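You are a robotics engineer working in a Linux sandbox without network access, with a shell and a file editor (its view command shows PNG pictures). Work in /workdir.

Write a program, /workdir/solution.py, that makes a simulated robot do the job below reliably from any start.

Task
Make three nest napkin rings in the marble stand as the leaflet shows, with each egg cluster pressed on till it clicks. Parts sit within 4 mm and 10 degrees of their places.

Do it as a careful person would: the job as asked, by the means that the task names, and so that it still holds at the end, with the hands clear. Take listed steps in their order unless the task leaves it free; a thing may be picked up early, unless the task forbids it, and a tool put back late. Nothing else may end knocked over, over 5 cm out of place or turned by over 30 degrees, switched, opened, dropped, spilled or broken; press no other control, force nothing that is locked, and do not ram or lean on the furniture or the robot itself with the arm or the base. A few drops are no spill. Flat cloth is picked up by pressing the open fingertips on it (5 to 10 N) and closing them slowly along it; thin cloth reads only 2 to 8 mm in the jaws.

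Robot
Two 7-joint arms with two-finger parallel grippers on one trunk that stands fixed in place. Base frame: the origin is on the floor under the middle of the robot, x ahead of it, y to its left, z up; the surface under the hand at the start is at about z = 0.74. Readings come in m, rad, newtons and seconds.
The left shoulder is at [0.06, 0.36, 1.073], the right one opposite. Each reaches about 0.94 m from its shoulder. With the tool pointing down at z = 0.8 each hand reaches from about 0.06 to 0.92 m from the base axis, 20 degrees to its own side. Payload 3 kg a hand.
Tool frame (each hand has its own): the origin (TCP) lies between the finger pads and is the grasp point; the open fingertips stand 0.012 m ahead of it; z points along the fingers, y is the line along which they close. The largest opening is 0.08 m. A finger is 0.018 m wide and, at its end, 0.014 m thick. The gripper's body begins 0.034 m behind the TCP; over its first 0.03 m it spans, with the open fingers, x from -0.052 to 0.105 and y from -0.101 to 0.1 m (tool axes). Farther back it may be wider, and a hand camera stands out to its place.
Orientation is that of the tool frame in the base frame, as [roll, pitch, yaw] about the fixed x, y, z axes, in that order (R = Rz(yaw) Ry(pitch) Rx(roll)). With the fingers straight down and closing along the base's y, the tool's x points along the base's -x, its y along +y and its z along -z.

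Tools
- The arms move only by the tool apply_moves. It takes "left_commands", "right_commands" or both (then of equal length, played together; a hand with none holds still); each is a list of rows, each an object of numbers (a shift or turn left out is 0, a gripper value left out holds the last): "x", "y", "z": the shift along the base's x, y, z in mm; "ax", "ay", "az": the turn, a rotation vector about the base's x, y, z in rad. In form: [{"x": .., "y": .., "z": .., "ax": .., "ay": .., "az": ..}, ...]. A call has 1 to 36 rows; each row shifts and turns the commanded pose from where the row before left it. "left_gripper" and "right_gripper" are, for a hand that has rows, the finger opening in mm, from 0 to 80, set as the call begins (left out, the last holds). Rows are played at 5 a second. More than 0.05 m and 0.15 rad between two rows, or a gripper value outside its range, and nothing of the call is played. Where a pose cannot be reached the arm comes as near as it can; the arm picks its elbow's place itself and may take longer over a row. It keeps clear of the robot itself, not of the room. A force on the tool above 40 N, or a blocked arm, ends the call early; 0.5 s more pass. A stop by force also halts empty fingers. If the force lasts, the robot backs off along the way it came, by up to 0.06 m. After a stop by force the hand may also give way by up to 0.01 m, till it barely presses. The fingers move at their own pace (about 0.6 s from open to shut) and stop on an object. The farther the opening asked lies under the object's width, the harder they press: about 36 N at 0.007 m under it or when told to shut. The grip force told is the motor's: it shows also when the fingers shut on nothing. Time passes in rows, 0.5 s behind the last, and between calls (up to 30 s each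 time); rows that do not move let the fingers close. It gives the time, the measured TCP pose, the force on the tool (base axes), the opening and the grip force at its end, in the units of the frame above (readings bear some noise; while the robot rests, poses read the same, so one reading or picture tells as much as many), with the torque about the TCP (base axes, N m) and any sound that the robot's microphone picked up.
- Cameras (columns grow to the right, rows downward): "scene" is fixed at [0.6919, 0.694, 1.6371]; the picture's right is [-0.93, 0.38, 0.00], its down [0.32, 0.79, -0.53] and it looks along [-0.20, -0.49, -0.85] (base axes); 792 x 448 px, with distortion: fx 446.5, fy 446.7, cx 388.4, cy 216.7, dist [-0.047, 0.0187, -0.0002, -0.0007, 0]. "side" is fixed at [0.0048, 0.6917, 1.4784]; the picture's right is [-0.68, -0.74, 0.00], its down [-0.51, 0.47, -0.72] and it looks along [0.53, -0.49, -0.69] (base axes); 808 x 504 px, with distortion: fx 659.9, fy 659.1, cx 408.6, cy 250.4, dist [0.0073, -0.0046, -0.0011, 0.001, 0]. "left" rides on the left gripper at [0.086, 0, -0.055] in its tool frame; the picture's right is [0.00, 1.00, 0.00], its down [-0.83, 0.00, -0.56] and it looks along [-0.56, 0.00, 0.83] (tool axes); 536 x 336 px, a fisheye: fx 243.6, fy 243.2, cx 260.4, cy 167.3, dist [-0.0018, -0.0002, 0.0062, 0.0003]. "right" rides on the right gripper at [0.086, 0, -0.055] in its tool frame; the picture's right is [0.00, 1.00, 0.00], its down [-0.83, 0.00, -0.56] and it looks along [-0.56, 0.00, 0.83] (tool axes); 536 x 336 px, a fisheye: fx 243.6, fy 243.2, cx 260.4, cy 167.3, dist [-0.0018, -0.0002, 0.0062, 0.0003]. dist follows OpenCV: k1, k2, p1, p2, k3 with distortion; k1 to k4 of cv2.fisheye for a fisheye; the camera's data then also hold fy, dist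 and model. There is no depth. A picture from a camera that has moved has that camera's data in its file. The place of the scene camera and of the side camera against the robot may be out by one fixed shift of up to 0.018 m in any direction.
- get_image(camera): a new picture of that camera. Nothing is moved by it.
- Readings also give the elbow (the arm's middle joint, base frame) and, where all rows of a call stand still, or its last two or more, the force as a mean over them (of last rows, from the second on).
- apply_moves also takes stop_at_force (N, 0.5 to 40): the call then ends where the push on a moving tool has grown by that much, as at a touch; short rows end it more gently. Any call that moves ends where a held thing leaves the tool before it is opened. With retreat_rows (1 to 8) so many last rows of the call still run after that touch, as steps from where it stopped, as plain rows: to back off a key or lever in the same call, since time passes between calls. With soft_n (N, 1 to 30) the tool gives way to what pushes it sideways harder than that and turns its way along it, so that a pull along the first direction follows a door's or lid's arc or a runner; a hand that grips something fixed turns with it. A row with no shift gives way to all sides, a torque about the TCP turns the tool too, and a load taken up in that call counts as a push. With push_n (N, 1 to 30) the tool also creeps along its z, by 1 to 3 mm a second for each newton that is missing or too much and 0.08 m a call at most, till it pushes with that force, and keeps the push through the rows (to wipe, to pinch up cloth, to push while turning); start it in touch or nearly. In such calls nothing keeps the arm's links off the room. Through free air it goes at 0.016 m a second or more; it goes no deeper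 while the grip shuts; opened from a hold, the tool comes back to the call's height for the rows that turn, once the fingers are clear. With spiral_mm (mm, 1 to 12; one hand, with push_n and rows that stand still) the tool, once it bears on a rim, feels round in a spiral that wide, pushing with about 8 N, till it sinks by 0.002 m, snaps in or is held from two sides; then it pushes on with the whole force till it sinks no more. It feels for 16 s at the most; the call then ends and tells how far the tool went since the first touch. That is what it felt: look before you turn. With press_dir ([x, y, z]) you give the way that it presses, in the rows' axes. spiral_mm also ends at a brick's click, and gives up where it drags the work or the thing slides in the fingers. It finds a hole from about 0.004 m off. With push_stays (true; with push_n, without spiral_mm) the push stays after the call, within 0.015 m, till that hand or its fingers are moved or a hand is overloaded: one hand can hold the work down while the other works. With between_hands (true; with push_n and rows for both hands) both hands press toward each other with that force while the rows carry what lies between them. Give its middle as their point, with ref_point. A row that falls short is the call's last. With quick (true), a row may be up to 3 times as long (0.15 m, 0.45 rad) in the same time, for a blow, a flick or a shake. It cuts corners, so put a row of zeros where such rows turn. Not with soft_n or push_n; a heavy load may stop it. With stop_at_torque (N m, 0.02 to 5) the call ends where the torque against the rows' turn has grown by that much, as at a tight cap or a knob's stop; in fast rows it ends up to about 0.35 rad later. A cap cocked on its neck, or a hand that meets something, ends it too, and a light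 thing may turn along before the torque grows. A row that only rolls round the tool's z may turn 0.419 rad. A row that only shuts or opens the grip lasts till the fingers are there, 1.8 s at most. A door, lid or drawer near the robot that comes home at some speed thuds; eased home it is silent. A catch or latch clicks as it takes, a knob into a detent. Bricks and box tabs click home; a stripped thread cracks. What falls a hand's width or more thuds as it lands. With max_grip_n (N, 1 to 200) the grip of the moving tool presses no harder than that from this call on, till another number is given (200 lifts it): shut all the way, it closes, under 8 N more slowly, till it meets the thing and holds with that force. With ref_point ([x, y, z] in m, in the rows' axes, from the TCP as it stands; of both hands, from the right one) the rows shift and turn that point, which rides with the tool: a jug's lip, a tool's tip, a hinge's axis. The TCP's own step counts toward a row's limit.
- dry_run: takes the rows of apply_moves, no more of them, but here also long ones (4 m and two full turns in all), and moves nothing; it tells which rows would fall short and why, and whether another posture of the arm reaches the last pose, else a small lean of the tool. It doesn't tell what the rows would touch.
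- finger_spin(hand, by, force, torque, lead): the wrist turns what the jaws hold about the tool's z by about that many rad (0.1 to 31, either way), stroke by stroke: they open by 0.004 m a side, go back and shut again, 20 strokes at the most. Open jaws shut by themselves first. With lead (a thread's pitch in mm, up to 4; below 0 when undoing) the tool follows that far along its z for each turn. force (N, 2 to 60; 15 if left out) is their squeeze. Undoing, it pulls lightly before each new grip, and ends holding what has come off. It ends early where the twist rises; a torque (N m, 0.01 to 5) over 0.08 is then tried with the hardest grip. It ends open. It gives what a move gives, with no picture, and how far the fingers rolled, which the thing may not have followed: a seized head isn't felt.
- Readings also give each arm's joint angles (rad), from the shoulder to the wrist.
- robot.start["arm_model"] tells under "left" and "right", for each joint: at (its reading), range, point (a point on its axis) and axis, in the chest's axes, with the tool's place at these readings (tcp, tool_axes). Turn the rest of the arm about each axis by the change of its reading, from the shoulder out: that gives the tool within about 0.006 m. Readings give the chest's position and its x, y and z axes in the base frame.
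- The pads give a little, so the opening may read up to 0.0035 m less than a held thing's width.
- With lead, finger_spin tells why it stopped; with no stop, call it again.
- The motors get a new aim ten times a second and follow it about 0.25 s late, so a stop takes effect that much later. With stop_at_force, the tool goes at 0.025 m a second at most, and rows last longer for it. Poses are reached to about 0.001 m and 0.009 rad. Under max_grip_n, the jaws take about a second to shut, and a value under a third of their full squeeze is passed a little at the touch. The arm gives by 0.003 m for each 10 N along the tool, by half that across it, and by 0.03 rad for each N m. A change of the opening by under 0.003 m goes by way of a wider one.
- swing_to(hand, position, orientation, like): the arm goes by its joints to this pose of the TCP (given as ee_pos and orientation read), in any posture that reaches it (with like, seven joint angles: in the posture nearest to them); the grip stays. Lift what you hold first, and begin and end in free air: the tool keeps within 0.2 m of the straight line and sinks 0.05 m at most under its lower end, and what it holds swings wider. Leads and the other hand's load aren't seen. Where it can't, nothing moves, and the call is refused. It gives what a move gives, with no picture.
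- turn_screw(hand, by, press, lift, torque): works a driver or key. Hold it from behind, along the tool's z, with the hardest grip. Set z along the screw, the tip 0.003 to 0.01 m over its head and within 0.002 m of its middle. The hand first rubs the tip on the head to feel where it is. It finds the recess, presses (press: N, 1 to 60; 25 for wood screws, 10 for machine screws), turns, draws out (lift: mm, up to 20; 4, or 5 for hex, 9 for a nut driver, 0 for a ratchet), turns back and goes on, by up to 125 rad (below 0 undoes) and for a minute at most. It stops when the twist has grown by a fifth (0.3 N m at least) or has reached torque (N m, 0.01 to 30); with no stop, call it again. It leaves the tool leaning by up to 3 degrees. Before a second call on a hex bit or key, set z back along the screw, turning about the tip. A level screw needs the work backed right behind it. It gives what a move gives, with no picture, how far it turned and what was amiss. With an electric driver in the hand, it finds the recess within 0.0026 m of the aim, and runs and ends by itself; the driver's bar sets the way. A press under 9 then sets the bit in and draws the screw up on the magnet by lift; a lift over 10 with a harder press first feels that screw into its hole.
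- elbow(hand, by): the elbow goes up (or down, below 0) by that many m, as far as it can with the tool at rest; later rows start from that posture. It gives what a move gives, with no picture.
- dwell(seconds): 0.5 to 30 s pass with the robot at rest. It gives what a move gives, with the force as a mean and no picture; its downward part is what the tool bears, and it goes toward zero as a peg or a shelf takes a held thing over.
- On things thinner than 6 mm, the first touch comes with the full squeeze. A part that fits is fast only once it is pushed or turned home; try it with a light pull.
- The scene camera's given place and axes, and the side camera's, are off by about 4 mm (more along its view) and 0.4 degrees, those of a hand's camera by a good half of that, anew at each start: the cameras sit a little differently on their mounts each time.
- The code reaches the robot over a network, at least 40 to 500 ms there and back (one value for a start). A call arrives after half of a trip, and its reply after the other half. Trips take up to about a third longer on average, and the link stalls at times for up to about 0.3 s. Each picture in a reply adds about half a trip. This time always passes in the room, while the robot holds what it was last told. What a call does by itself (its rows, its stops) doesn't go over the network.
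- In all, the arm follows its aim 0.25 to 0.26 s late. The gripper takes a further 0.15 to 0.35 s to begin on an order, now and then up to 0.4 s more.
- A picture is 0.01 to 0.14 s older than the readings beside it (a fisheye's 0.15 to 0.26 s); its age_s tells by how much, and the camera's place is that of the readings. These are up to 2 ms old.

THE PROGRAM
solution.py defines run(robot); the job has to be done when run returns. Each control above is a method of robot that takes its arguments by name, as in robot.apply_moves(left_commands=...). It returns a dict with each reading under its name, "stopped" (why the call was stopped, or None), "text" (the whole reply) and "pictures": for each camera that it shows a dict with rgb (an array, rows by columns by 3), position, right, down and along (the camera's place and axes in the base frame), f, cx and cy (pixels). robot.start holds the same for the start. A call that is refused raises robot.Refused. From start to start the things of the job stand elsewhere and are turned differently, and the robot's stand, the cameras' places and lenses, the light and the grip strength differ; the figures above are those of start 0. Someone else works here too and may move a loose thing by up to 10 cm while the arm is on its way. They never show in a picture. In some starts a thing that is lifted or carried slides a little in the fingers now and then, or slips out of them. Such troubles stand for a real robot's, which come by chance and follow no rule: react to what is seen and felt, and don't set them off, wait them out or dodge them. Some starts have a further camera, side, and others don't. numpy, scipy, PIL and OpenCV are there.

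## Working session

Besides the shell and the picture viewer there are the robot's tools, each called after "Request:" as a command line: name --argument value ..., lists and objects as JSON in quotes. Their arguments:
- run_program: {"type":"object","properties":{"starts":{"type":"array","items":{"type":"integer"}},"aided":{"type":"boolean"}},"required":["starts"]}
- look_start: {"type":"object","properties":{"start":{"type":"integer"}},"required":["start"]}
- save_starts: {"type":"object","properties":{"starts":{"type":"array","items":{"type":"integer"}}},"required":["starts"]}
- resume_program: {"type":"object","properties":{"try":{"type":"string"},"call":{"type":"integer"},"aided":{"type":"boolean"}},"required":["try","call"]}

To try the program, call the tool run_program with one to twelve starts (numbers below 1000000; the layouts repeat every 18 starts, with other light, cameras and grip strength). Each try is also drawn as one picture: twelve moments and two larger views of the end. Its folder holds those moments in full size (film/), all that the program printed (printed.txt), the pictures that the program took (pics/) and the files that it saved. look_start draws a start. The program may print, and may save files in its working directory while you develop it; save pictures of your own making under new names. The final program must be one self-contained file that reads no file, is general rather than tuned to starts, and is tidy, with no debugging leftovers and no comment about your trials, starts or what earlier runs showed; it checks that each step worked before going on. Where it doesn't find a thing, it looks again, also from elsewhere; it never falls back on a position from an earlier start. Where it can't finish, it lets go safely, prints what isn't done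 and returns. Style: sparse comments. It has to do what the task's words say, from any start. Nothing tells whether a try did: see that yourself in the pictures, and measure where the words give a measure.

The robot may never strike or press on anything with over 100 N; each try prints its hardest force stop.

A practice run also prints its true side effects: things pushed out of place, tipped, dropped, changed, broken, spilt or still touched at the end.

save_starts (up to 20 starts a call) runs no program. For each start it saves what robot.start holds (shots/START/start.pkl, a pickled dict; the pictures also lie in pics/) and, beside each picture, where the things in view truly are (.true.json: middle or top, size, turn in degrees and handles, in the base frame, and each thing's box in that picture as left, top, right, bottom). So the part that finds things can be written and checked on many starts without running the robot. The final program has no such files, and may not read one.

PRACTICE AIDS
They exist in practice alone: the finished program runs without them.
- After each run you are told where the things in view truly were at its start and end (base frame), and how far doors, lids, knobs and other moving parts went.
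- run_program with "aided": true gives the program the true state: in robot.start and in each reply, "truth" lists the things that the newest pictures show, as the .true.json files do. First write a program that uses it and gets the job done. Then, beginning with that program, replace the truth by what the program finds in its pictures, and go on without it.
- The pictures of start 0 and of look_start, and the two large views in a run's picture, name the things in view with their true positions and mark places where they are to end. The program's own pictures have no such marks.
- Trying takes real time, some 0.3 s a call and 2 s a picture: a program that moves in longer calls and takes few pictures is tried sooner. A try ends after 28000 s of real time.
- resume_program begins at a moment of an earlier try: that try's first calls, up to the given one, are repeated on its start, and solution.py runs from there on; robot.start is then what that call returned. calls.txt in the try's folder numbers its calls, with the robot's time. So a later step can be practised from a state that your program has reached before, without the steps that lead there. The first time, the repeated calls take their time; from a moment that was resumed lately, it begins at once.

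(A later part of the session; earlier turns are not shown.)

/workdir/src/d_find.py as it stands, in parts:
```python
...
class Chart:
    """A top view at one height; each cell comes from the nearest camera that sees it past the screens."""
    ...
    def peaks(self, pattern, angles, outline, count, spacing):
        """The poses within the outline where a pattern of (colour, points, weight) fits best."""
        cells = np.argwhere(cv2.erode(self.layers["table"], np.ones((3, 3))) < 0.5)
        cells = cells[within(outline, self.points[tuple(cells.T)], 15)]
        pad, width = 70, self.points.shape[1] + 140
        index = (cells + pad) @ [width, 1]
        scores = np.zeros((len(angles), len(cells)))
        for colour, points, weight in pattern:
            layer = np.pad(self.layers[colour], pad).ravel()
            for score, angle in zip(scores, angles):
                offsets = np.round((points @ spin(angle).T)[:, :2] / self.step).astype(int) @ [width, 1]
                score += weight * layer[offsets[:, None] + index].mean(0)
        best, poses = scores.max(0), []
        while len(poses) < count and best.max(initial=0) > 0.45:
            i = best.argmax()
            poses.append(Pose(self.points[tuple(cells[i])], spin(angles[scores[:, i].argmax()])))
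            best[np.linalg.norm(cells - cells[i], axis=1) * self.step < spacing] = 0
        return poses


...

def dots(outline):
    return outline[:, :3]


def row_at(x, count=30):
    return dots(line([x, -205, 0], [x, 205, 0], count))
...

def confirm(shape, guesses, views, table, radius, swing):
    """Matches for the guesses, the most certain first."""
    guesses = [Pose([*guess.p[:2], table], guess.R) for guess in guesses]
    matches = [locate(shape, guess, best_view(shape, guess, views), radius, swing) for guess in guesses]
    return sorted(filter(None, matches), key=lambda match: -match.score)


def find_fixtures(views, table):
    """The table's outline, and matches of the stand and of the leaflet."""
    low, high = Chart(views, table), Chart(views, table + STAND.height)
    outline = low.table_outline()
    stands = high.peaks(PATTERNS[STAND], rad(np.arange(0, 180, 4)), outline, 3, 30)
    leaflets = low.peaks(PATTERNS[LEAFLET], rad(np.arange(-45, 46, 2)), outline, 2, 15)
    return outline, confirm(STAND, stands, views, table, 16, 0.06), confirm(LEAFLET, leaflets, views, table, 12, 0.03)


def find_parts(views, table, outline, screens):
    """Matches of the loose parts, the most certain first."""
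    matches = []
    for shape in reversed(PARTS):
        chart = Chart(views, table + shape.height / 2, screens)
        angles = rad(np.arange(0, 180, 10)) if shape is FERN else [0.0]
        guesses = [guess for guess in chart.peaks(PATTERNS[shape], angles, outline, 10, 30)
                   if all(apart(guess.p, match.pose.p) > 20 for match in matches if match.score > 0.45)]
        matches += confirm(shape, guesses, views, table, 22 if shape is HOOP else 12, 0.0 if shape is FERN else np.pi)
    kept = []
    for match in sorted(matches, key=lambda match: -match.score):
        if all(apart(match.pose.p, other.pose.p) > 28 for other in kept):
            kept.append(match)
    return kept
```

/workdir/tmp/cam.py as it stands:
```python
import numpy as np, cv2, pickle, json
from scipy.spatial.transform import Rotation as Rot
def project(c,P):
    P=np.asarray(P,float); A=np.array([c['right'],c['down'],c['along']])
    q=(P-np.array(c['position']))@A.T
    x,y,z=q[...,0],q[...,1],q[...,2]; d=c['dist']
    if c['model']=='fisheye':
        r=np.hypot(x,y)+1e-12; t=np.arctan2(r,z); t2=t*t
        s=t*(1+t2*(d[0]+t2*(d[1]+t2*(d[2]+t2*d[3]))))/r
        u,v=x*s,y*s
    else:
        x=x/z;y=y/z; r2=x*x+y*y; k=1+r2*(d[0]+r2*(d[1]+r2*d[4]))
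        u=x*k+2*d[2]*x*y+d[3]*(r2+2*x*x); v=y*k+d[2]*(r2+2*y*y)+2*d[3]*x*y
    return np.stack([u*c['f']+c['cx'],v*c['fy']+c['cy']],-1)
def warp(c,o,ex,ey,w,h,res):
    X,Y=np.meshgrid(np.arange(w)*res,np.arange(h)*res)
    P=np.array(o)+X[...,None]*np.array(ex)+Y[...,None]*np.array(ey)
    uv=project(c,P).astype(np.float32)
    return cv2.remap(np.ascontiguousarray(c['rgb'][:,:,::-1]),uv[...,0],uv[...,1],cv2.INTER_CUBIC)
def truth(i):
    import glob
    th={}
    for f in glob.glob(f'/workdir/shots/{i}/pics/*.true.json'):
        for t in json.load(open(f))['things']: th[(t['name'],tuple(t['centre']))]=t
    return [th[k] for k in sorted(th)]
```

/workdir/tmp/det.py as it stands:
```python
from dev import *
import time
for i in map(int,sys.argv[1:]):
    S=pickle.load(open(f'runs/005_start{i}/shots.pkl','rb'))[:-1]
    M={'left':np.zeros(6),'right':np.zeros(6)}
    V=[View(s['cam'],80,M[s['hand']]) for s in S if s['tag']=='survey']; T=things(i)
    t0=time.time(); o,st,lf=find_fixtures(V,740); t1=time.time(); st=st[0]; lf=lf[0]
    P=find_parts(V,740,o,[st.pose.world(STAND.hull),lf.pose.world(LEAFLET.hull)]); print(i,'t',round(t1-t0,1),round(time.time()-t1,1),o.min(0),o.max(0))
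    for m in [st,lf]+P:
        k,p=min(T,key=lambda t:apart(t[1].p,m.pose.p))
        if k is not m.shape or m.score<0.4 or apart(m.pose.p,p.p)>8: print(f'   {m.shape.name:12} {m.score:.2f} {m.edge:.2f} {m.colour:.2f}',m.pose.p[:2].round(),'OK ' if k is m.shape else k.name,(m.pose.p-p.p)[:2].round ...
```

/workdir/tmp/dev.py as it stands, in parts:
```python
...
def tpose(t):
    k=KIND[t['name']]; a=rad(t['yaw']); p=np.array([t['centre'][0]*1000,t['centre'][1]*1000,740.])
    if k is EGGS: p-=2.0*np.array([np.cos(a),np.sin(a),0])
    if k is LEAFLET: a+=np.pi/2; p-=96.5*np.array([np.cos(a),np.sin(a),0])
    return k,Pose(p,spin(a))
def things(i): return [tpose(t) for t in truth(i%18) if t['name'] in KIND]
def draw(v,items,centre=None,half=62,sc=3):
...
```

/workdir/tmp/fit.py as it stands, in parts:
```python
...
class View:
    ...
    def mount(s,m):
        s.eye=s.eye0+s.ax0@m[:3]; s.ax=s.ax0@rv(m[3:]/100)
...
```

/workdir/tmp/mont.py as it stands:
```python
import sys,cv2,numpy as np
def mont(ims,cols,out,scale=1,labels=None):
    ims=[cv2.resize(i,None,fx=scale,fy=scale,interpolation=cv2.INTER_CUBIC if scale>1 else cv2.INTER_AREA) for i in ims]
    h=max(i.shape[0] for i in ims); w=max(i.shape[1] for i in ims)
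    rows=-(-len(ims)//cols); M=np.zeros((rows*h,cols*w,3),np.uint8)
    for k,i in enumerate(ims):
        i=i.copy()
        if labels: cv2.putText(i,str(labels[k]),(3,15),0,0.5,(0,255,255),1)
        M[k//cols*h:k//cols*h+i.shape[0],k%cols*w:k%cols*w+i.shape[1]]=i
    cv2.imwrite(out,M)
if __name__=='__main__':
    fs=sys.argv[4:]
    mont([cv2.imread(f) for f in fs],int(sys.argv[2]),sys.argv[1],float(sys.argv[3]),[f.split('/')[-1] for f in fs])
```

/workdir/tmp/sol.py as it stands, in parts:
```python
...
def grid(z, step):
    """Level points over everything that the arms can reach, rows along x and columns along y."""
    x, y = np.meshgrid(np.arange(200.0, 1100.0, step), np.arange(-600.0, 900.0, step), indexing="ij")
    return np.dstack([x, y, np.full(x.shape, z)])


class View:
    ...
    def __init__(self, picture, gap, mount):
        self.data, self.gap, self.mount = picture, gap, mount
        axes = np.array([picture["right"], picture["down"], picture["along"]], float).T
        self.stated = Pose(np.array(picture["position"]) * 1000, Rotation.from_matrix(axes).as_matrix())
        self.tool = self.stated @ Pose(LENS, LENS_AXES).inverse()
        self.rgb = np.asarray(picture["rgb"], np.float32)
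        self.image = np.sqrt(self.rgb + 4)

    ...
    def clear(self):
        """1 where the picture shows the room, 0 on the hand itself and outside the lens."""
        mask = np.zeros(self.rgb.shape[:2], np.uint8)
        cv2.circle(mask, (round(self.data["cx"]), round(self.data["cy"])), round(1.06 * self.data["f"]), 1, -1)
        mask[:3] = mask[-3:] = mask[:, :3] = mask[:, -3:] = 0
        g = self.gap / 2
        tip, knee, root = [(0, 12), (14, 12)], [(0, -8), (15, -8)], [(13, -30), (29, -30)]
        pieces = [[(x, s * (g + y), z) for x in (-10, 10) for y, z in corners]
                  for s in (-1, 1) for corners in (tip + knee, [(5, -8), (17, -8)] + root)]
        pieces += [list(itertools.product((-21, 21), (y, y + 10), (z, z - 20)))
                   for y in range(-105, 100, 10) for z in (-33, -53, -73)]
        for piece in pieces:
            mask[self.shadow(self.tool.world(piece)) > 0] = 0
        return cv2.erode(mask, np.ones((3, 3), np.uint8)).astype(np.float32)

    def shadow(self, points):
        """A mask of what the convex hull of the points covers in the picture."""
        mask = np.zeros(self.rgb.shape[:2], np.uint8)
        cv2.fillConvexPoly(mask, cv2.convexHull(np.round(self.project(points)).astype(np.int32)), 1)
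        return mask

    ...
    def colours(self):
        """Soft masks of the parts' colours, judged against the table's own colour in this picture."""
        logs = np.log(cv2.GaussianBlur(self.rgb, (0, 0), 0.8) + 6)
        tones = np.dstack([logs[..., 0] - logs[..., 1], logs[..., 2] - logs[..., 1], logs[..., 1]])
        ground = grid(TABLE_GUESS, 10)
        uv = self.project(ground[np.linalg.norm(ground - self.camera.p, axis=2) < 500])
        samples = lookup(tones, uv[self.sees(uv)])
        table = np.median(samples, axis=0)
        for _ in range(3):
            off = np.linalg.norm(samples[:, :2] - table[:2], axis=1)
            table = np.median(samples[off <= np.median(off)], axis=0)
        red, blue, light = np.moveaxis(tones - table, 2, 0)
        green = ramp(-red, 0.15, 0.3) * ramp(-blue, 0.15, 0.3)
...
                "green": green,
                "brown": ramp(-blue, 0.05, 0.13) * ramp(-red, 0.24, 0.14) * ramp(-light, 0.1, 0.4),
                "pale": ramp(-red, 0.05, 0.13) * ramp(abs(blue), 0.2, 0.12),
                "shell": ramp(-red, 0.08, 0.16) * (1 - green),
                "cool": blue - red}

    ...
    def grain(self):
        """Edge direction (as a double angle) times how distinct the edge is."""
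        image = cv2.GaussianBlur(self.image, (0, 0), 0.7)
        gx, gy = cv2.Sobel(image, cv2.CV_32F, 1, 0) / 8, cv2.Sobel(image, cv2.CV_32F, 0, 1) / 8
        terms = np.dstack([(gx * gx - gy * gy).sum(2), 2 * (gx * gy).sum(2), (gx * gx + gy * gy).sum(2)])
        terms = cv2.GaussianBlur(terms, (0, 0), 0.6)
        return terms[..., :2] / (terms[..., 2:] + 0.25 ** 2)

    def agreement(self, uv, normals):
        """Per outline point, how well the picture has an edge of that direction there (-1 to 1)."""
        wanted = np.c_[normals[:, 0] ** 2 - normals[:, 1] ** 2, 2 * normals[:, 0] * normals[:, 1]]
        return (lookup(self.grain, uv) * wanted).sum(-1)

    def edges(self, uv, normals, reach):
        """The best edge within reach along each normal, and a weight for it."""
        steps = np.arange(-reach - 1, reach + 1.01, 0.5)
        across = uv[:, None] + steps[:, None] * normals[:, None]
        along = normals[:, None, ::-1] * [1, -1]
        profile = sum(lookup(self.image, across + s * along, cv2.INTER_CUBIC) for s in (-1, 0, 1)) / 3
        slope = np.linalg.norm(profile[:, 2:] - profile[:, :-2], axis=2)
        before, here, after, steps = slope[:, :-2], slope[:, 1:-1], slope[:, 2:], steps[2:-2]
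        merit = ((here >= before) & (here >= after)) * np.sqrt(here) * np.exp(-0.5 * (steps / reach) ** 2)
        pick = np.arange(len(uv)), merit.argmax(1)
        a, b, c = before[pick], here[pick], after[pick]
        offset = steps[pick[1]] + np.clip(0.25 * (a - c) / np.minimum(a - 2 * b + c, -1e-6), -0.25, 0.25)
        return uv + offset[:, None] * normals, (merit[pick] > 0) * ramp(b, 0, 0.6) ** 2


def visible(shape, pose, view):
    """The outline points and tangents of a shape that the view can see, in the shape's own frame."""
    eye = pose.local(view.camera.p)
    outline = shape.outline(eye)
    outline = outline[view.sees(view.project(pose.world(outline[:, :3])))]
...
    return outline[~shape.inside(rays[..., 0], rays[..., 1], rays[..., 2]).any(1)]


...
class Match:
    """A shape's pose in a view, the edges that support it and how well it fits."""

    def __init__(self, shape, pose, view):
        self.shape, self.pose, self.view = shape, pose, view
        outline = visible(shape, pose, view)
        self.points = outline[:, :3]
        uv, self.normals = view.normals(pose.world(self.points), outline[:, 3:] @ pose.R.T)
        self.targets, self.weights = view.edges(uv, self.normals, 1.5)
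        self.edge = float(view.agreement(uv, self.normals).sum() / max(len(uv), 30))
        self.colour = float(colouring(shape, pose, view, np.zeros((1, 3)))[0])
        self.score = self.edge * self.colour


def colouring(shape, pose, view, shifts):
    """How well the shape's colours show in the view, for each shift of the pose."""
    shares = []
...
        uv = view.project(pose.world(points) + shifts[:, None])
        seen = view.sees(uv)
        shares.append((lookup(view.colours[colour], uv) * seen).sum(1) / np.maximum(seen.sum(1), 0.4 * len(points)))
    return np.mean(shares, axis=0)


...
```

```bash
cd /workdir && cat > src/a_shapes.py <<'E'
"""Make three nest napkin rings in the marble stand.

Lengths are in mm, with heights counted from the table top, and angles are in radians.
"""
import itertools
from functools import cached_property

import cv2
import numpy as np
from scipy.spatial.transform import Rotation

UP = np.array([0.0, 0.0, 1.0])
DOWN = np.diag([-1.0, 1.0, -1.0])
TABLE_GUESS = 740.0
rad = np.radians


def turn(vector):
    return cv2.Rodrigues(np.asarray(vector, float))[0]


def spin(angle):
    return turn(UP * angle)


def between(first, second):
    """Rotation vector that takes the first orientation to the second."""
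    return Rotation.from_matrix(second @ first.T).as_rotvec()


def wrap(angle, period=2 * np.pi):
    return (angle + period / 2) % period - period / 2


def length(x, y):
    return np.sqrt(x * x + y * y)


def unit(vector):
    return vector / (np.linalg.norm(vector, axis=-1, keepdims=True) + 1e-12)


def apart(first, second):
    return float(length(first[0] - second[0], first[1] - second[1]))


class Pose:
    def __init__(self, p=(0, 0, 0), R=None):
        self.p = np.array(p, float)
        self.R = np.eye(3) if R is None else R

    def __matmul__(self, other):
        return Pose(self.world(other.p), self.R @ other.R)

    def inverse(self):
        return Pose(-self.p @ self.R, self.R.T)

    def world(self, points):
        return np.asarray(points) @ self.R.T + self.p

    def local(self, points):
        return (points - self.p) @ self.R

    def shifted(self, step):
        return Pose(self.p + step, self.R)

    def raised(self, by):
        return self.shifted(UP * by)

    def at_height(self, z):
        return self.raised(z - self.p[2])

    def turned(self, angle):
        return Pose(self.p, spin(angle) @ self.R)

    def angle_to(self, other):
        return float(np.linalg.norm(between(self.R, other.R)))

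    @property
    def yaw(self):
        return float(np.arctan2(self.R[1, 0], self.R[0, 0]))

    @property
    def tilt(self):
        return float(np.arccos(np.clip(self.R[2, 2], -1, 1)))


# Shapes. Outlines are rows of point and tangent, with the origin under the middle of the thing.

def circle(radius, z, count=36, start=0.0, end=2 * np.pi):
    a = start + (np.arange(count) + 0.5) / count * (end - start)
    c, s = np.cos(a), np.sin(a)
    return np.c_[radius * c, radius * s, np.full(count, z), -s, c, np.zeros(count)]


def line(start, end, count):
    start, end = np.array(start, float), np.array(end, float)
    share = (np.arange(count)[:, None] + 0.5) / count
    return np.c_[start + share * (end - start), np.tile(unit(end - start), (count, 1))]


def rectangle(a, b, z, count_a, count_b):
    return np.vstack([line([-a, s * b, z], [a, s * b, z], count_a) for s in (-1, 1)]
                     + [line([s * a, -b, z], [s * a, b, z], count_b) for s in (-1, 1)])


def flanks(radius, low, high, eye, count):
    """The two outline edges of an upright cylinder."""
    towards = np.arctan2(eye[1], eye[0])
    aside = np.arccos(min(1.0, radius / (length(eye[0], eye[1]) + 1e-9)))
    feet = [radius * np.array([np.cos(a), np.sin(a)]) for a in (towards - aside, towards + aside)]
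    return np.vstack([line([*foot, low], [*foot, high], count) for foot in feet])


def ellipsoid(centre, radii, eye, count):
    view = (eye - centre) / radii
    distance = np.linalg.norm(view)
    u = unit(np.cross(view, [1.0, 0.013, 0.007]))
    v = np.cross(view / distance, u)
    a = np.arange(count)[:, None] / count * 2 * np.pi
    rim = view / distance ** 2 + np.sqrt(1 - distance ** -2) * (np.cos(a) * u + np.sin(a) * v)
    return np.c_[centre + radii * rim, unit((np.cos(a) * v - np.sin(a) * u) * radii)]


def moved(outline, step):
    return outline + np.r_[step, 0, 0, 0]


def dots(*outlines):
    return np.vstack(outlines)[:, :3]


class Hoop:
    name = "hoop"
    period = np.pi
    height = 66.0
    outer, inner, half_width, middle, disc = 23.9, 21.9, 11.0, 21.6, 47.4

    def __init__(self):
        self.patches = [("pale", dots(*(self.upright(circle(self.outer, y, 14, -1, np.pi + 1)) for y in (-6, 6))))]
        rims = [self.upright(circle(self.outer, y, 16, -1.3, np.pi + 1.3)) for y in (-11, 0, 11)]
        self.hull = dots(*rims, circle(2, 56, 3), circle(2, self.height, 3), rectangle(9, 11, 0, 2, 0))

    def upright(self, outline):
        return moved(outline[:, [0, 2, 1, 3, 5, 4]], [0, 0, self.middle])

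    def outline(self, eye):
        away = np.arctan2(-eye[1], -eye[0])
        parts = [circle(8.5, self.disc, 20), flanks(2.0, self.disc + 1, self.height - 1.5, eye, 16),
                 circle(1.6, self.height - 0.6, 4, away - 0.8, away + 0.8),
                 self.upright(flanks(self.outer, -10, 10, eye[[0, 2]] - [0, self.middle], 8))]
        for y in (-self.half_width, self.half_width):
            parts += [self.upright(circle(r, y, 32, -1.1, np.pi + 1.1)) for r in (self.outer, self.inner)]
            parts.append(line([-9, y, 0], [9, y, 0], 4))
        return np.vstack(parts)

    def inside(self, x, y, z):
        ring, axis = length(x, z - self.middle), length(x, y)
        band = (ring < self.outer - 0.3) & ((ring > self.inner + 0.3) | (z < 1.7))
        return (band & (abs(y) < self.half_width - 0.3) & (z > 0.2)
                | (axis < 8.2) & (abs(z - self.disc + 1.7) < 1.5)
                | (axis < 1.6) & (z > self.disc - 1) & (z < self.height - 1))


class Fern:
    """The leaves lie along y."""
    name = "fern"
    period = np.pi
    height = 8.6
    radius, leaf = 8.5, 5.0

    def __init__(self):
        ribs = [line([0, s * 12, self.leaf], [0, s * 38, self.leaf], 8) for s in (-1, 1)]
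        self.patches = [("green", dots(circle(5.5, self.height, 12))), ("green", dots(*ribs))]
        leaves = [line([s * 11.5, t * 12, 6], [s * 2, t * 52, 6], 6) for s in (-1, 1) for t in (-1, 1)]
        self.hull = dots(*leaves, circle(self.radius, 0, 8), circle(self.radius, self.height, 8))

    def outline(self, eye):
        return np.vstack([circle(self.radius, self.height), circle(self.radius, 0), circle(2.4, self.height, 14),
                          flanks(self.radius, 1, self.height - 1, eye, 4)])

    def inside(self, x, y, z):
        leaves = (abs(z - self.leaf) < 1) & (abs(x) < np.minimum(0.6 * abs(y), 16 - 0.3 * abs(y)))
        return leaves | (length(x, y) < self.radius - 0.2) & (z > 0.1) & (z < self.height - 0.1)


class Nest:
    name = "nest"
    period = 0.0
    height = 13.0
    outer, inner, floor, floor_z, foot = 24.3, 20.2, 16.8, 3.7, 20.2
    patches = [("brown", dots(circle(21, height, 16), circle(11, floor_z, 12)))]
    hull = dots(circle(25.5, height + 1, 24), circle(12, height, 6), circle(foot, 0, 16))

    def outline(self, eye):
        return np.vstack([circle(self.outer, self.height, 48), circle(self.inner, self.height, 40),
                          circle(self.floor, self.floor_z, 24), circle(2.4, self.floor_z, 12), circle(self.foot, 0, 48)])

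    def inside(self, x, y, z):
        r = length(x, y)
        wall = self.floor + (self.inner - self.floor) * (z - self.floor_z) / (self.height - self.floor_z)
        return ((z > 0.1) & (z < self.height - 0.2) & (r < self.foot + (self.outer - self.foot) * z / self.height - 0.3)
                & ((z < self.floor_z - 0.2) | (r > wall + 0.3)))


class Eggs:
    name = "egg cluster"
    period = 2 * np.pi / 3
    height = 25.5
    base, blue = 12.3, 2
    radii = np.array([7.4, 7.4, 11.6])
    centres = dots(circle(9.35, 13.4, 3, -np.pi / 3, 5 * np.pi / 3))
    tops = centres[:, None] + dots(circle(3, 7, 6))
    patches = [("shell", np.vstack(tops))]
    hull = dots(*(centres[:, None] + dots(circle(7.4, 0, 8), circle(4, 10, 8))), dots(circle(base, 0, 10)))

    def outline(self, eye):
        return np.vstack([ellipsoid(c, self.radii, eye, 32) for c in self.centres] + [circle(self.base, 0)])

    def inside(self, x, y, z):
        a, _, b = self.radii
        eggs = [((x - c[0]) ** 2 + (y - c[1]) ** 2) / a ** 2 + (z - c[2]) ** 2 / b ** 2 < 0.95 for c in self.centres]
        return np.any(eggs, axis=0) | (length(x, y) < self.base - 0.3) & (z > 0.1) & (z < 2)


class Stand:
    name = "stand"
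    period = np.pi
    height, floor = 22.0, 11.0
    pockets = (-100.0, 0.0, 100.0)
    pocket = np.vstack([rectangle(22.9, 11.8, height, 16, 9), rectangle(22.4, 11.45, floor, 16, 9)])
    patches = [("pale", dots(rectangle(138, 23, height, 20, 3)))]
    hull = dots(rectangle(150, 32, height, 40, 8), rectangle(134, 12, height, 24, 2), rectangle(150, 32, 0, 20, 4))

    def outline(self, eye):
        pockets = [moved(self.pocket, [x, 0, 0]) for x in self.pockets]
        return np.vstack([rectangle(149.5, 31.5, self.height, 50, 12), rectangle(150, 32, 0, 30, 8), *pockets])

    def inside(self, x, y, z):
        pocket = (abs(wrap(x, 100.0)) < 23.1) & (abs(y) < 12) & (z > self.floor - 0.2)
        return (abs(x) < 149.2) & (abs(y) < 31.2) & (z < self.height - 0.2) & ~pocket


class Leaflet:
    """The sheet leans back along x; the origin is the middle of its lower edge."""
    name = "leaflet"
    period = 2 * np.pi
    half_width = 210.0
    slope = np.array([np.cos(rad(62)), 0, np.sin(rad(62))])

    def __init__(self):
        self.patches = [("pale", dots(self.across(14, 30, -10)))]
        sheet = [self.across(up, 46, 20) for up in np.r_[0:150:10, 150:311:20]]
        sides = [line([193, y, 0], self.slope * up + [0, y, 0], 12) for y in (-225, 225) for up in range(0, 301, 30)]
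        self.hull = dots(*sheet, *sides)

    def across(self, up, count, margin=0.0):
        side = np.array([0, self.half_width + margin, 0])
        return line(self.slope * up - side, self.slope * up + side, count)

    def outline(self, eye):
        ends = [np.array([0, s * self.half_width, 0]) for s in (-1, 1)]
        return np.vstack([self.across(0, 60)] + [line(end, end + self.slope * 90, 20) for end in ends])

    def inside(self, x, y, z):
        return np.zeros(x.shape, bool)


HOOP, FERN, NEST, EGGS, STAND, LEAFLET = Hoop(), Fern(), Nest(), Eggs(), Stand(), Leaflet()
PARTS = (HOOP, FERN, NEST, EGGS)
SEAT = {HOOP: 11.0, FERN: 58.6, NEST: 67.2, EGGS: 72.0}


class Ring:
    """A pocket of the stand with the first so many parts in their places."""
    period = np.pi

    def __init__(self, count):
        self.parts = PARTS[:count]
        self.top = SEAT[HOOP] + HOOP.height if count else STAND.height
        if count:
            last = self.parts[-1]
            self.patches = [(colour, points + UP * SEAT[last]) for colour, points in last.patches]
            self.hull = np.vstack([part.hull + UP * SEAT[part] for part in self.parts])
        else:
            self.hull = dots(rectangle(32, 21, STAND.height, 8, 5))
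            self.patches = [("pale", self.hull)]

    def outline(self, eye):
        if not self.parts:
            return np.vstack([STAND.pocket, rectangle(48, 31.5, STAND.height, 14, 0)])
        return np.vstack([moved(part.outline(eye - UP * SEAT[part]), UP * SEAT[part]) for part in self.parts])

    def inside(self, x, y, z):
        return np.any([STAND.inside(x, y, z)] + [part.inside(x, y, z - SEAT[part]) for part in self.parts], axis=0)


RINGS = [Ring(count) for count in range(len(PARTS) + 1)]
E
cat > src/b_view.py <<'E'


# Pictures.

LENS = Pose([86.0, 0.0, -55.0], np.array([[0, 1, 0], [-0.8268, 0, -0.5625], [-0.5625, 0, 0.8268]]).T)


def ramp(value, low, high):
    return np.clip((value - low) / (high - low), 0, 1)


def lookup(image, uv, method=cv2.INTER_LINEAR):
    count = uv.size // 2
    flat = np.zeros((count // 256 * 256 + 256, 2), np.float32)
    flat[:count] = uv.reshape(-1, 2)
    found = cv2.remap(image, flat.reshape(-1, 256, 2), None, method, borderMode=cv2.BORDER_REPLICATE)
    return found.reshape(len(flat), -1)[:count].reshape(uv.shape[:-1] + image.shape[2:])


def grid(z, step):
    """Level points over everything that the arms can reach, rows along x and columns along y."""
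    x, y = np.meshgrid(np.arange(200.0, 1100.0, step), np.arange(-600.0, 900.0, step), indexing="ij")
    return np.dstack([x, y, np.full(x.shape, z)])


class View:
    """A picture from a hand's camera.

    Its mount holds the camera's error in its own axes (mm, then centiradians) and the table's height.
    """

    def __init__(self, picture, gap, mount):
        self.data, self.gap, self.mount = picture, gap, mount
        axes = np.array([picture["right"], picture["down"], picture["along"]], float).T
        self.stated = Pose(np.array(picture["position"]) * 1000, Rotation.from_matrix(axes).as_matrix())
        self.rgb = np.asarray(picture["rgb"], np.float32)
        self.image = np.sqrt(self.rgb + 4)

    @property
    def tool(self):
        return self.stated.raised(-self.mount[6]) @ LENS.inverse()

    @property
    def camera(self):
        return self.stated.raised(-self.mount[6]) @ Pose(self.mount[:3], turn(self.mount[3:6] / 100))

    def project(self, points):
        x, y, z = np.moveaxis(self.camera.local(points), -1, 0)
        lens, k = self.data, self.data["dist"]
        r = length(x, y) + 1e-9
        angle = np.arctan2(r, z)
        a2 = angle * angle
        scale = angle * (1 + a2 * (k[0] + a2 * (k[1] + a2 * (k[2] + a2 * k[3])))) / r
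        return np.stack([x * scale * lens["f"] + lens["cx"], y * scale * lens["fy"] + lens["cy"]], -1)

    def normals(self, points, tangents):
        uv = self.project(points)
        return uv, unit(self.project(points + 0.1 * tangents) - uv)[:, ::-1] * [1, -1]

    def shadow(self, points):
        """A mask of what the convex hull of the points covers in the picture."""
        mask = np.zeros(self.rgb.shape[:2], np.uint8)
        cv2.fillConvexPoly(mask, cv2.convexHull(np.round(self.project(points)).astype(np.int32)), 1)
        return mask

    @cached_property
    def clear(self):
        """1 where the picture shows the room, 0 on the hand itself and outside the lens."""
        mask = np.zeros(self.rgb.shape[:2], np.uint8)
        cv2.circle(mask, (round(self.data["cx"]), round(self.data["cy"])), round(1.06 * self.data["f"]), 1, -1)
        mask[:3] = mask[-3:] = mask[:, :3] = mask[:, -3:] = 0
        tip = [(0, 12), (14, 12), (0, -8), (15, -8)]
        root = [(5, -8), (17, -8), (13, -30), (29, -30)]
        pieces = [[(x, s * (self.gap / 2 + y), z) for x in (-10, 10) for y, z in corners]
                  for s in (-1, 1) for corners in (tip, root)]
        pieces += [list(itertools.product((-21, 21), (y, y + 10), (z, z - 20)))
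                   for y in range(-105, 100, 10) for z in (-33, -53, -73)]
        for piece in pieces:
            mask[self.shadow(self.tool.world(piece)) > 0] = 0
        return cv2.erode(mask, np.ones((3, 3), np.uint8)).astype(np.float32)

    def hide(self, points):
        self.clear[cv2.dilate(self.shadow(points), np.ones((5, 5), np.uint8)) > 0] = 0

    def sees(self, uv):
        return lookup(self.clear, uv) > 0.99

    @cached_property
    def colours(self):
        """Soft masks of the parts' colours, judged against the table's own colour in this picture."""
        logs = np.log(cv2.GaussianBlur(self.rgb, (0, 0), 0.8) + 6)
        tones = np.dstack([logs[..., 0] - logs[..., 1], logs[..., 2] - logs[..., 1], logs[..., 1]])
        ground = grid(0, 10)
        uv = self.project(ground[np.linalg.norm(ground - self.camera.p, axis=2) < 500])
        samples = lookup(tones, uv[self.sees(uv)])
        table = np.median(samples, axis=0)
        for _ in range(3):
            off = np.linalg.norm(samples[:, :2] - table[:2], axis=1)
            table = np.median(samples[off <= np.median(off)], axis=0)
        red, blue, light = np.moveaxis(tones - table, 2, 0)
        green = ramp(-red, 0.15, 0.3) * ramp(-blue, 0.15, 0.3)
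        return {"table": ramp(length(red, blue), 0.14, 0.07),
                "green": green,
                "brown": ramp(-blue, 0.05, 0.13) * ramp(-red, 0.24, 0.14) * ramp(-light, 0.1, 0.4),
                "pale": ramp(-red, 0.05, 0.13) * ramp(abs(blue), 0.2, 0.12),
                "shell": ramp(-red, 0.08, 0.16) * (1 - green),
                "cool": blue - red}

    @cached_property
    def grain(self):
        """Edge direction (as a double angle) times how distinct the edge is."""
        image = cv2.GaussianBlur(self.image, (0, 0), 0.7)
        gx, gy = cv2.Sobel(image, cv2.CV_32F, 1, 0) / 8, cv2.Sobel(image, cv2.CV_32F, 0, 1) / 8
        terms = np.dstack([(gx * gx - gy * gy).sum(2), 2 * (gx * gy).sum(2), (gx * gx + gy * gy).sum(2)])
        terms = cv2.GaussianBlur(terms, (0, 0), 0.6)
        return terms[..., :2] / (terms[..., 2:] + 0.25 ** 2)

    def agreement(self, uv, normals):
        """Per outline point, how well the picture has an edge of that direction there (-1 to 1)."""
        wanted = np.c_[normals[:, 0] ** 2 - normals[:, 1] ** 2, 2 * normals[:, 0] * normals[:, 1]]
        return (lookup(self.grain, uv) * wanted).sum(-1)

    def edges(self, uv, normals, reach):
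        """The best edge within reach along each normal, and a weight for it."""
        steps = np.arange(-reach - 1, reach + 1.01, 0.5)
        across = uv[:, None] + steps[:, None] * normals[:, None]
        along = normals[:, None, ::-1] * [1, -1]
        profile = sum(lookup(self.image, across + s * along, cv2.INTER_CUBIC) for s in (-1, 0, 1)) / 3
        slope = np.linalg.norm(profile[:, 2:] - profile[:, :-2], axis=2)
        before, here, after, steps = slope[:, :-2], slope[:, 1:-1], slope[:, 2:], steps[2:-2]
        merit = ((here >= before) & (here >= after)) * np.sqrt(here) * np.exp(-0.5 * (steps / reach) ** 2)
        pick = np.arange(len(uv)), merit.argmax(1)
        a, b, c = before[pick], here[pick], after[pick]
        offset = steps[pick[1]] + np.clip(0.25 * (a - c) / np.minimum(a - 2 * b + c, -1e-6), -0.25, 0.25)
        return uv + offset[:, None] * normals, (merit[pick] > 0) * ramp(b, 0, 0.6) ** 2


def visible(shape, pose, view):
    """The outline points and tangents of a shape that the view can see, in the shape's own frame."""
    eye = pose.local(view.camera.p)
    outline = shape.outline(eye)
    outline = outline[view.sees(view.project(pose.world(outline[:, :3])))]
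    rays = outline[:, None, :3] + unit(eye - outline[:, :3])[:, None] * np.r_[1:12:0.9, 12:66:1.3][:, None]
    return outline[~shape.inside(*np.moveaxis(rays, -1, 0)).any(1)]
E
cat > src/c_fit.py <<'E'


# Fitting shapes to pictures.

ON_TABLE = np.array([20, 20, 0, 0, 0, 1.0])


class Match:
    """A shape's pose in a view, the edges that support it and how well it fits."""

    def __init__(self, shape, pose, view):
        self.shape, self.pose, self.view = shape, pose, view
        outline = visible(shape, pose, view)
        self.points = outline[:, :3]
        uv, self.normals = view.normals(pose.world(self.points), outline[:, 3:] @ pose.R.T)
        self.targets, self.weights = view.edges(uv, self.normals, 1.5)
        self.edge = float(view.agreement(uv, self.normals).sum() / max(len(uv), 40))
        self.colour = float(colouring(shape, pose, view, np.zeros((1, 3)))[0])
        self.score = self.edge * self.colour


def colouring(shape, pose, view, shifts):
    """How well the shape's colours show in the view, for each shift of the pose."""
    shares = []
    for colour, points in shape.patches:
        uv = view.project(pose.world(points) + shifts[:, None])
        seen = view.sees(uv)
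        shares.append((lookup(view.colours[colour], uv) * seen).sum(1) / np.maximum(seen.sum(1), 0.4 * len(points)))
    return np.mean(shares, axis=0)


def search(shape, guess, view, plane, radius, swing):
    """The three likeliest poses that a shift in the plane and a swing about its z make of the guess."""
    step = max(0.7, 1.5 * np.linalg.norm(guess.p - view.camera.p) / view.data["f"], radius / 20)
    ticks = np.arange(-(radius // step), radius // step + 1) * step
    shifts = np.array([(x, y, 0) for x in ticks for y in ticks if length(x, y) <= radius]) @ plane.R.T
    relative = plane.inverse() @ guess
    size = np.linalg.norm(relative.world(shape.hull)[:, :2], axis=1).max()
    found = []
    for angle in np.linspace(-swing, swing, 2 * int(np.ceil(swing * size / step / 2.2)) + 1):
        pose = plane @ Pose(R=spin(angle)) @ relative
        outline = visible(shape, pose, view)
        if len(outline) < 12:
            continue
        outline = outline[::1 + len(outline) // 130]
        points = pose.world(outline[:, :3])
        normals = view.normals(points, outline[:, 3:] @ pose.R.T)[1]
        uv = view.project(points + shifts[:, None])
        edge = (view.agreement(uv, normals) * view.sees(uv)).mean(1)
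        merit = edge * (0.2 + colouring(shape, pose, view, shifts))
        found += [(merit[i], angle, pose.shifted(shifts[i])) for i in np.argsort(-merit)[:12]]
    best = []
    for _, angle, pose in sorted(found, key=lambda item: -item[0]):
        if all(np.linalg.norm(pose.p - other.p) + abs(angle - a) * size > 3.5 * step for a, other in best):
            best.append((angle, pose))
        if len(best) == 3:
            break
    return [pose for _, pose in best]


def refine(shape, pose, view, freedom, frame=None):
    """Pull the outline onto the edges. Freedom is the likely shift and turn along the axes of the frame."""
    frame = frame or Pose(pose.p)
    total = np.zeros(6)
    for reach in (3, 2, 1.5, 1.5):
        outline = visible(shape, pose, view)
        if len(outline) < 12:
            break
        points = pose.world(outline[:, :3])
        uv, normals = view.normals(points, outline[:, 3:] @ pose.R.T)
        targets, weights = view.edges(uv, normals, reach)
        miss = ((targets - uv) * normals).sum(1)
        pull = np.stack([((view.project(points + 0.1 * axis) - uv) * normals).sum(1) * 10 for axis in frame.R.T], 1)
        effect = np.c_[pull, np.cross(frame.local(points), pull)] * freedom
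        step = np.zeros(6)
        for _ in range(4):
            trust = weights / (1 + ((miss - effect @ step) / (reach / 3)) ** 2)
            step = np.linalg.solve(effect.T @ (effect * trust[:, None]) + np.eye(6), effect.T @ (trust * miss) - total)
        total += step
        pose = frame @ Pose(step[:3] * freedom[:3], turn(step[3:] * freedom[3:])) @ frame.inverse() @ pose
    return pose


def along_leaves(pose, view):
    """A fern's pose, turned about the hub so that it lies along the leaves."""
    for width in (24, 18, 16):
        x, y = np.meshgrid(np.arange(-width, width + 0.1, 0.5), np.r_[-48:-12:0.5, 12.5:48.1:0.5])
        uv = view.project(pose.world(np.dstack([x, y, np.full(x.shape, FERN.leaf)])))
        seen = view.sees(uv)
        green = lookup(view.colours["green"], uv) * (seen & seen[:, ::-1])
        if green.sum() > 200:
            pose = pose @ Pose(R=spin(-np.arctan((green * x * y).sum() / (green * y * y).sum())))
    return pose


def by_blue_egg(pose, view):
    """A cluster's pose, turned so that its blue egg is the bluest one in the picture."""
    coolness = np.median(lookup(view.colours["cool"], view.project(pose.world(EGGS.tops))), axis=1)
    return pose @ Pose(R=spin((coolness.argmax() - EGGS.blue) * EGGS.period))


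def locate(shape, guess, view, radius, swing=np.pi):
    """The best match of an upright shape near a guess, or None if it is out of sight."""
    round_outline = shape in (FERN, NEST)
    matches = []
    for pose in search(shape, guess, view, Pose(guess.p), radius, 0.0 if round_outline else min(swing, shape.period / 2)):
        pose = refine(shape, pose, view, ON_TABLE * [1, 1, 1, 1, 1, not round_outline])
        if shape is FERN:
            pose = along_leaves(pose, view)
        if shape is EGGS:
            pose = by_blue_egg(pose, view)
        matches.append(Match(shape, pose, view))
    return max(matches, key=lambda match: match.score, default=None)


def calibrate(mount, groups):
    """Adjust a camera's mount, in place, so that each group of matches shows one thing on the table."""
    def misses(x):
        mount[:] = x[:7]
        out = []
        for group, (px, py, yaw) in zip(groups, x[7:].reshape(-1, 3)):
            for match in group:
                twist = wrap(group[0].pose.yaw - match.pose.yaw, match.shape.period or 1e-9) + yaw / 100
                pose = Pose([px, py, 0], spin(twist) @ match.pose.R)
                out.append(((match.view.project(pose.world(match.points)) - match.targets) * match.normals).sum(1))
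        return np.concatenate(out)

    x = np.r_[mount, np.ravel([[*group[0].pose.p[:2], 0] for group in groups])]
    expected = np.r_[np.zeros(6), TABLE_GUESS, x[7:]]
    stiffness = np.r_[2, 2, 2, 10, 10, 10, 2, np.full(3 * len(groups), 0.02)]
    weights = np.concatenate([match.weights for group in groups for match in group])
    for scale in (8, 3, 1.5, 1, 0.6, 0.6):
        miss = misses(x)
        effect = np.stack([(misses(x + 0.01 * e) - miss) * 100 for e in np.eye(len(x))], 1)
        trust = weights / (1 + (miss / scale) ** 2)
        x -= np.linalg.solve(effect.T @ (effect * trust[:, None]) + np.diag(stiffness),
                             effect.T @ (trust * miss) + stiffness * (x - expected))
    mount[:] = x[:7]
E
python - <<'E'
s=open('/workdir/src/d_find.py').read()
s=s.replace('''def dots(outline):
    return outline[:, :3]


''','')
s=s.replace("def confirm(shape, guesses, views, table, radius, swing):","def confirm(shape, guesses, views, radius, swing):")
s=s.replace("    guesses = [Pose([*guess.p[:2], table], guess.R) for guess in guesses]\n    matches = [locate(shape, guess, best","    matches = [locate(shape, guess.at_height(0), best")
s=s.replace("def find_fixtures(views, table):","def find_fixtures(views):").replace("Chart(views, table), Chart(views, table + STAND.height)","Chart(views, 0), Chart(views, STAND.height)")
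s=s.replace("views, table, 16","views, 16").replace("views, table, 12","views, 12").replace("def find_parts(views, table, outline","def find_parts(views, outline").replace("table + shape.height / 2","shape.height / 2")
s=s.replace("views, table, 22 if shape is HOOP else 12, 0.0 if shape is FERN else np.pi)","views, 22 if shape is HOOP else 12, np.pi)")
s=s.replace("self.points[tuple(cells.T)], 15)]","self.points[tuple(cells.T)], 30)]")
open('/workdir/src/d_find.py','w').write(s)
s=open('/workdir/tmp/dev.py').read()
s=s.replace("*1000,740.])","*1000,0.])").replace("def things","def M0(): return np.r_[np.zeros(6),740.]\ndef things")
open('/workdir/tmp/dev.py','w').write(s)
s=open('/workdir/tmp/det.py').read()
s=s.replace("np.zeros(6)","M0()").replace("(V,740","(V").replace("if k is not m.shape or","if m.score>0.15 and (k is not m.shape or").replace(">8: print",">8): print")
open('/workdir/tmp/det.py','w').write(s)
E
python tmp/det.py 18 19 20 21 22 23
```

```text
18 t 3.0 5.1 [ 268. -348.] [1056.  848.]
   leaflet      0.91 0.91 1.00 [824. 238.] egg cluster [ 89.4 106. ] -24.8
   hoop         0.36 0.49 0.73 [400. 507.] OK  [ 4.8 -3. ] -0.1
19 t 1.7 6.4 [ 332. -500.] [1096.  704.]
   leaflet      0.78 0.78 1.00 [869.  58.] hoop [53.6  6.8] -47.8
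   hoop         0.40 0.54 0.73 [571. 390.] OK  [-1.3 -0.6] 2.2
   hoop         0.34 0.34 0.99 [655. -57.] nest [60.7 -3.6] -0.0
   hoop         0.34 0.42 0.80 [817.  51.] OK  [ 2.  -0.4] 0.2
   hoop         0.32 0.57 0.57 [581. 186.] OK  [-2.2  0.5] -0.3
20 t 1.3 6.3 [ 268. -396.] [1056.  800.]
   leaflet      0.87 0.87 1.00 [804. 241.] hoop [ 61.3 -11.2] -82.3
   egg cluster  0.20 0.25 0.80 [773. 267.] hoop [30.2 14.7] -7.1
21 t 2.1 4.5 [ 268. -556.] [1056.  652.]
   leaflet      0.87 0.87 1.00 [815.  68.] hoop [67.8 -6.3] -37.6
   hoop         0.39 0.64 0.61 [415.  37.] OK  [-1.6 -1.1] -1.0
   fern         0.21 0.26 0.80 [663. 435.] OK  [-18.5 -22.5] -0.2
22 t 1.4 4.4 [ 300. -500.] [1096.  692.]
   hoop         0.36 0.48 0.74 [468.  -1.] OK  [-2.7  1.6] -0.1
23 t 1.6 4.0 [ 268. -496.] [1044.  696.]
   egg cluster  0.20 0.30 0.66 [720. 369.] hoop [ 20.2 -15.9] -53.5
```

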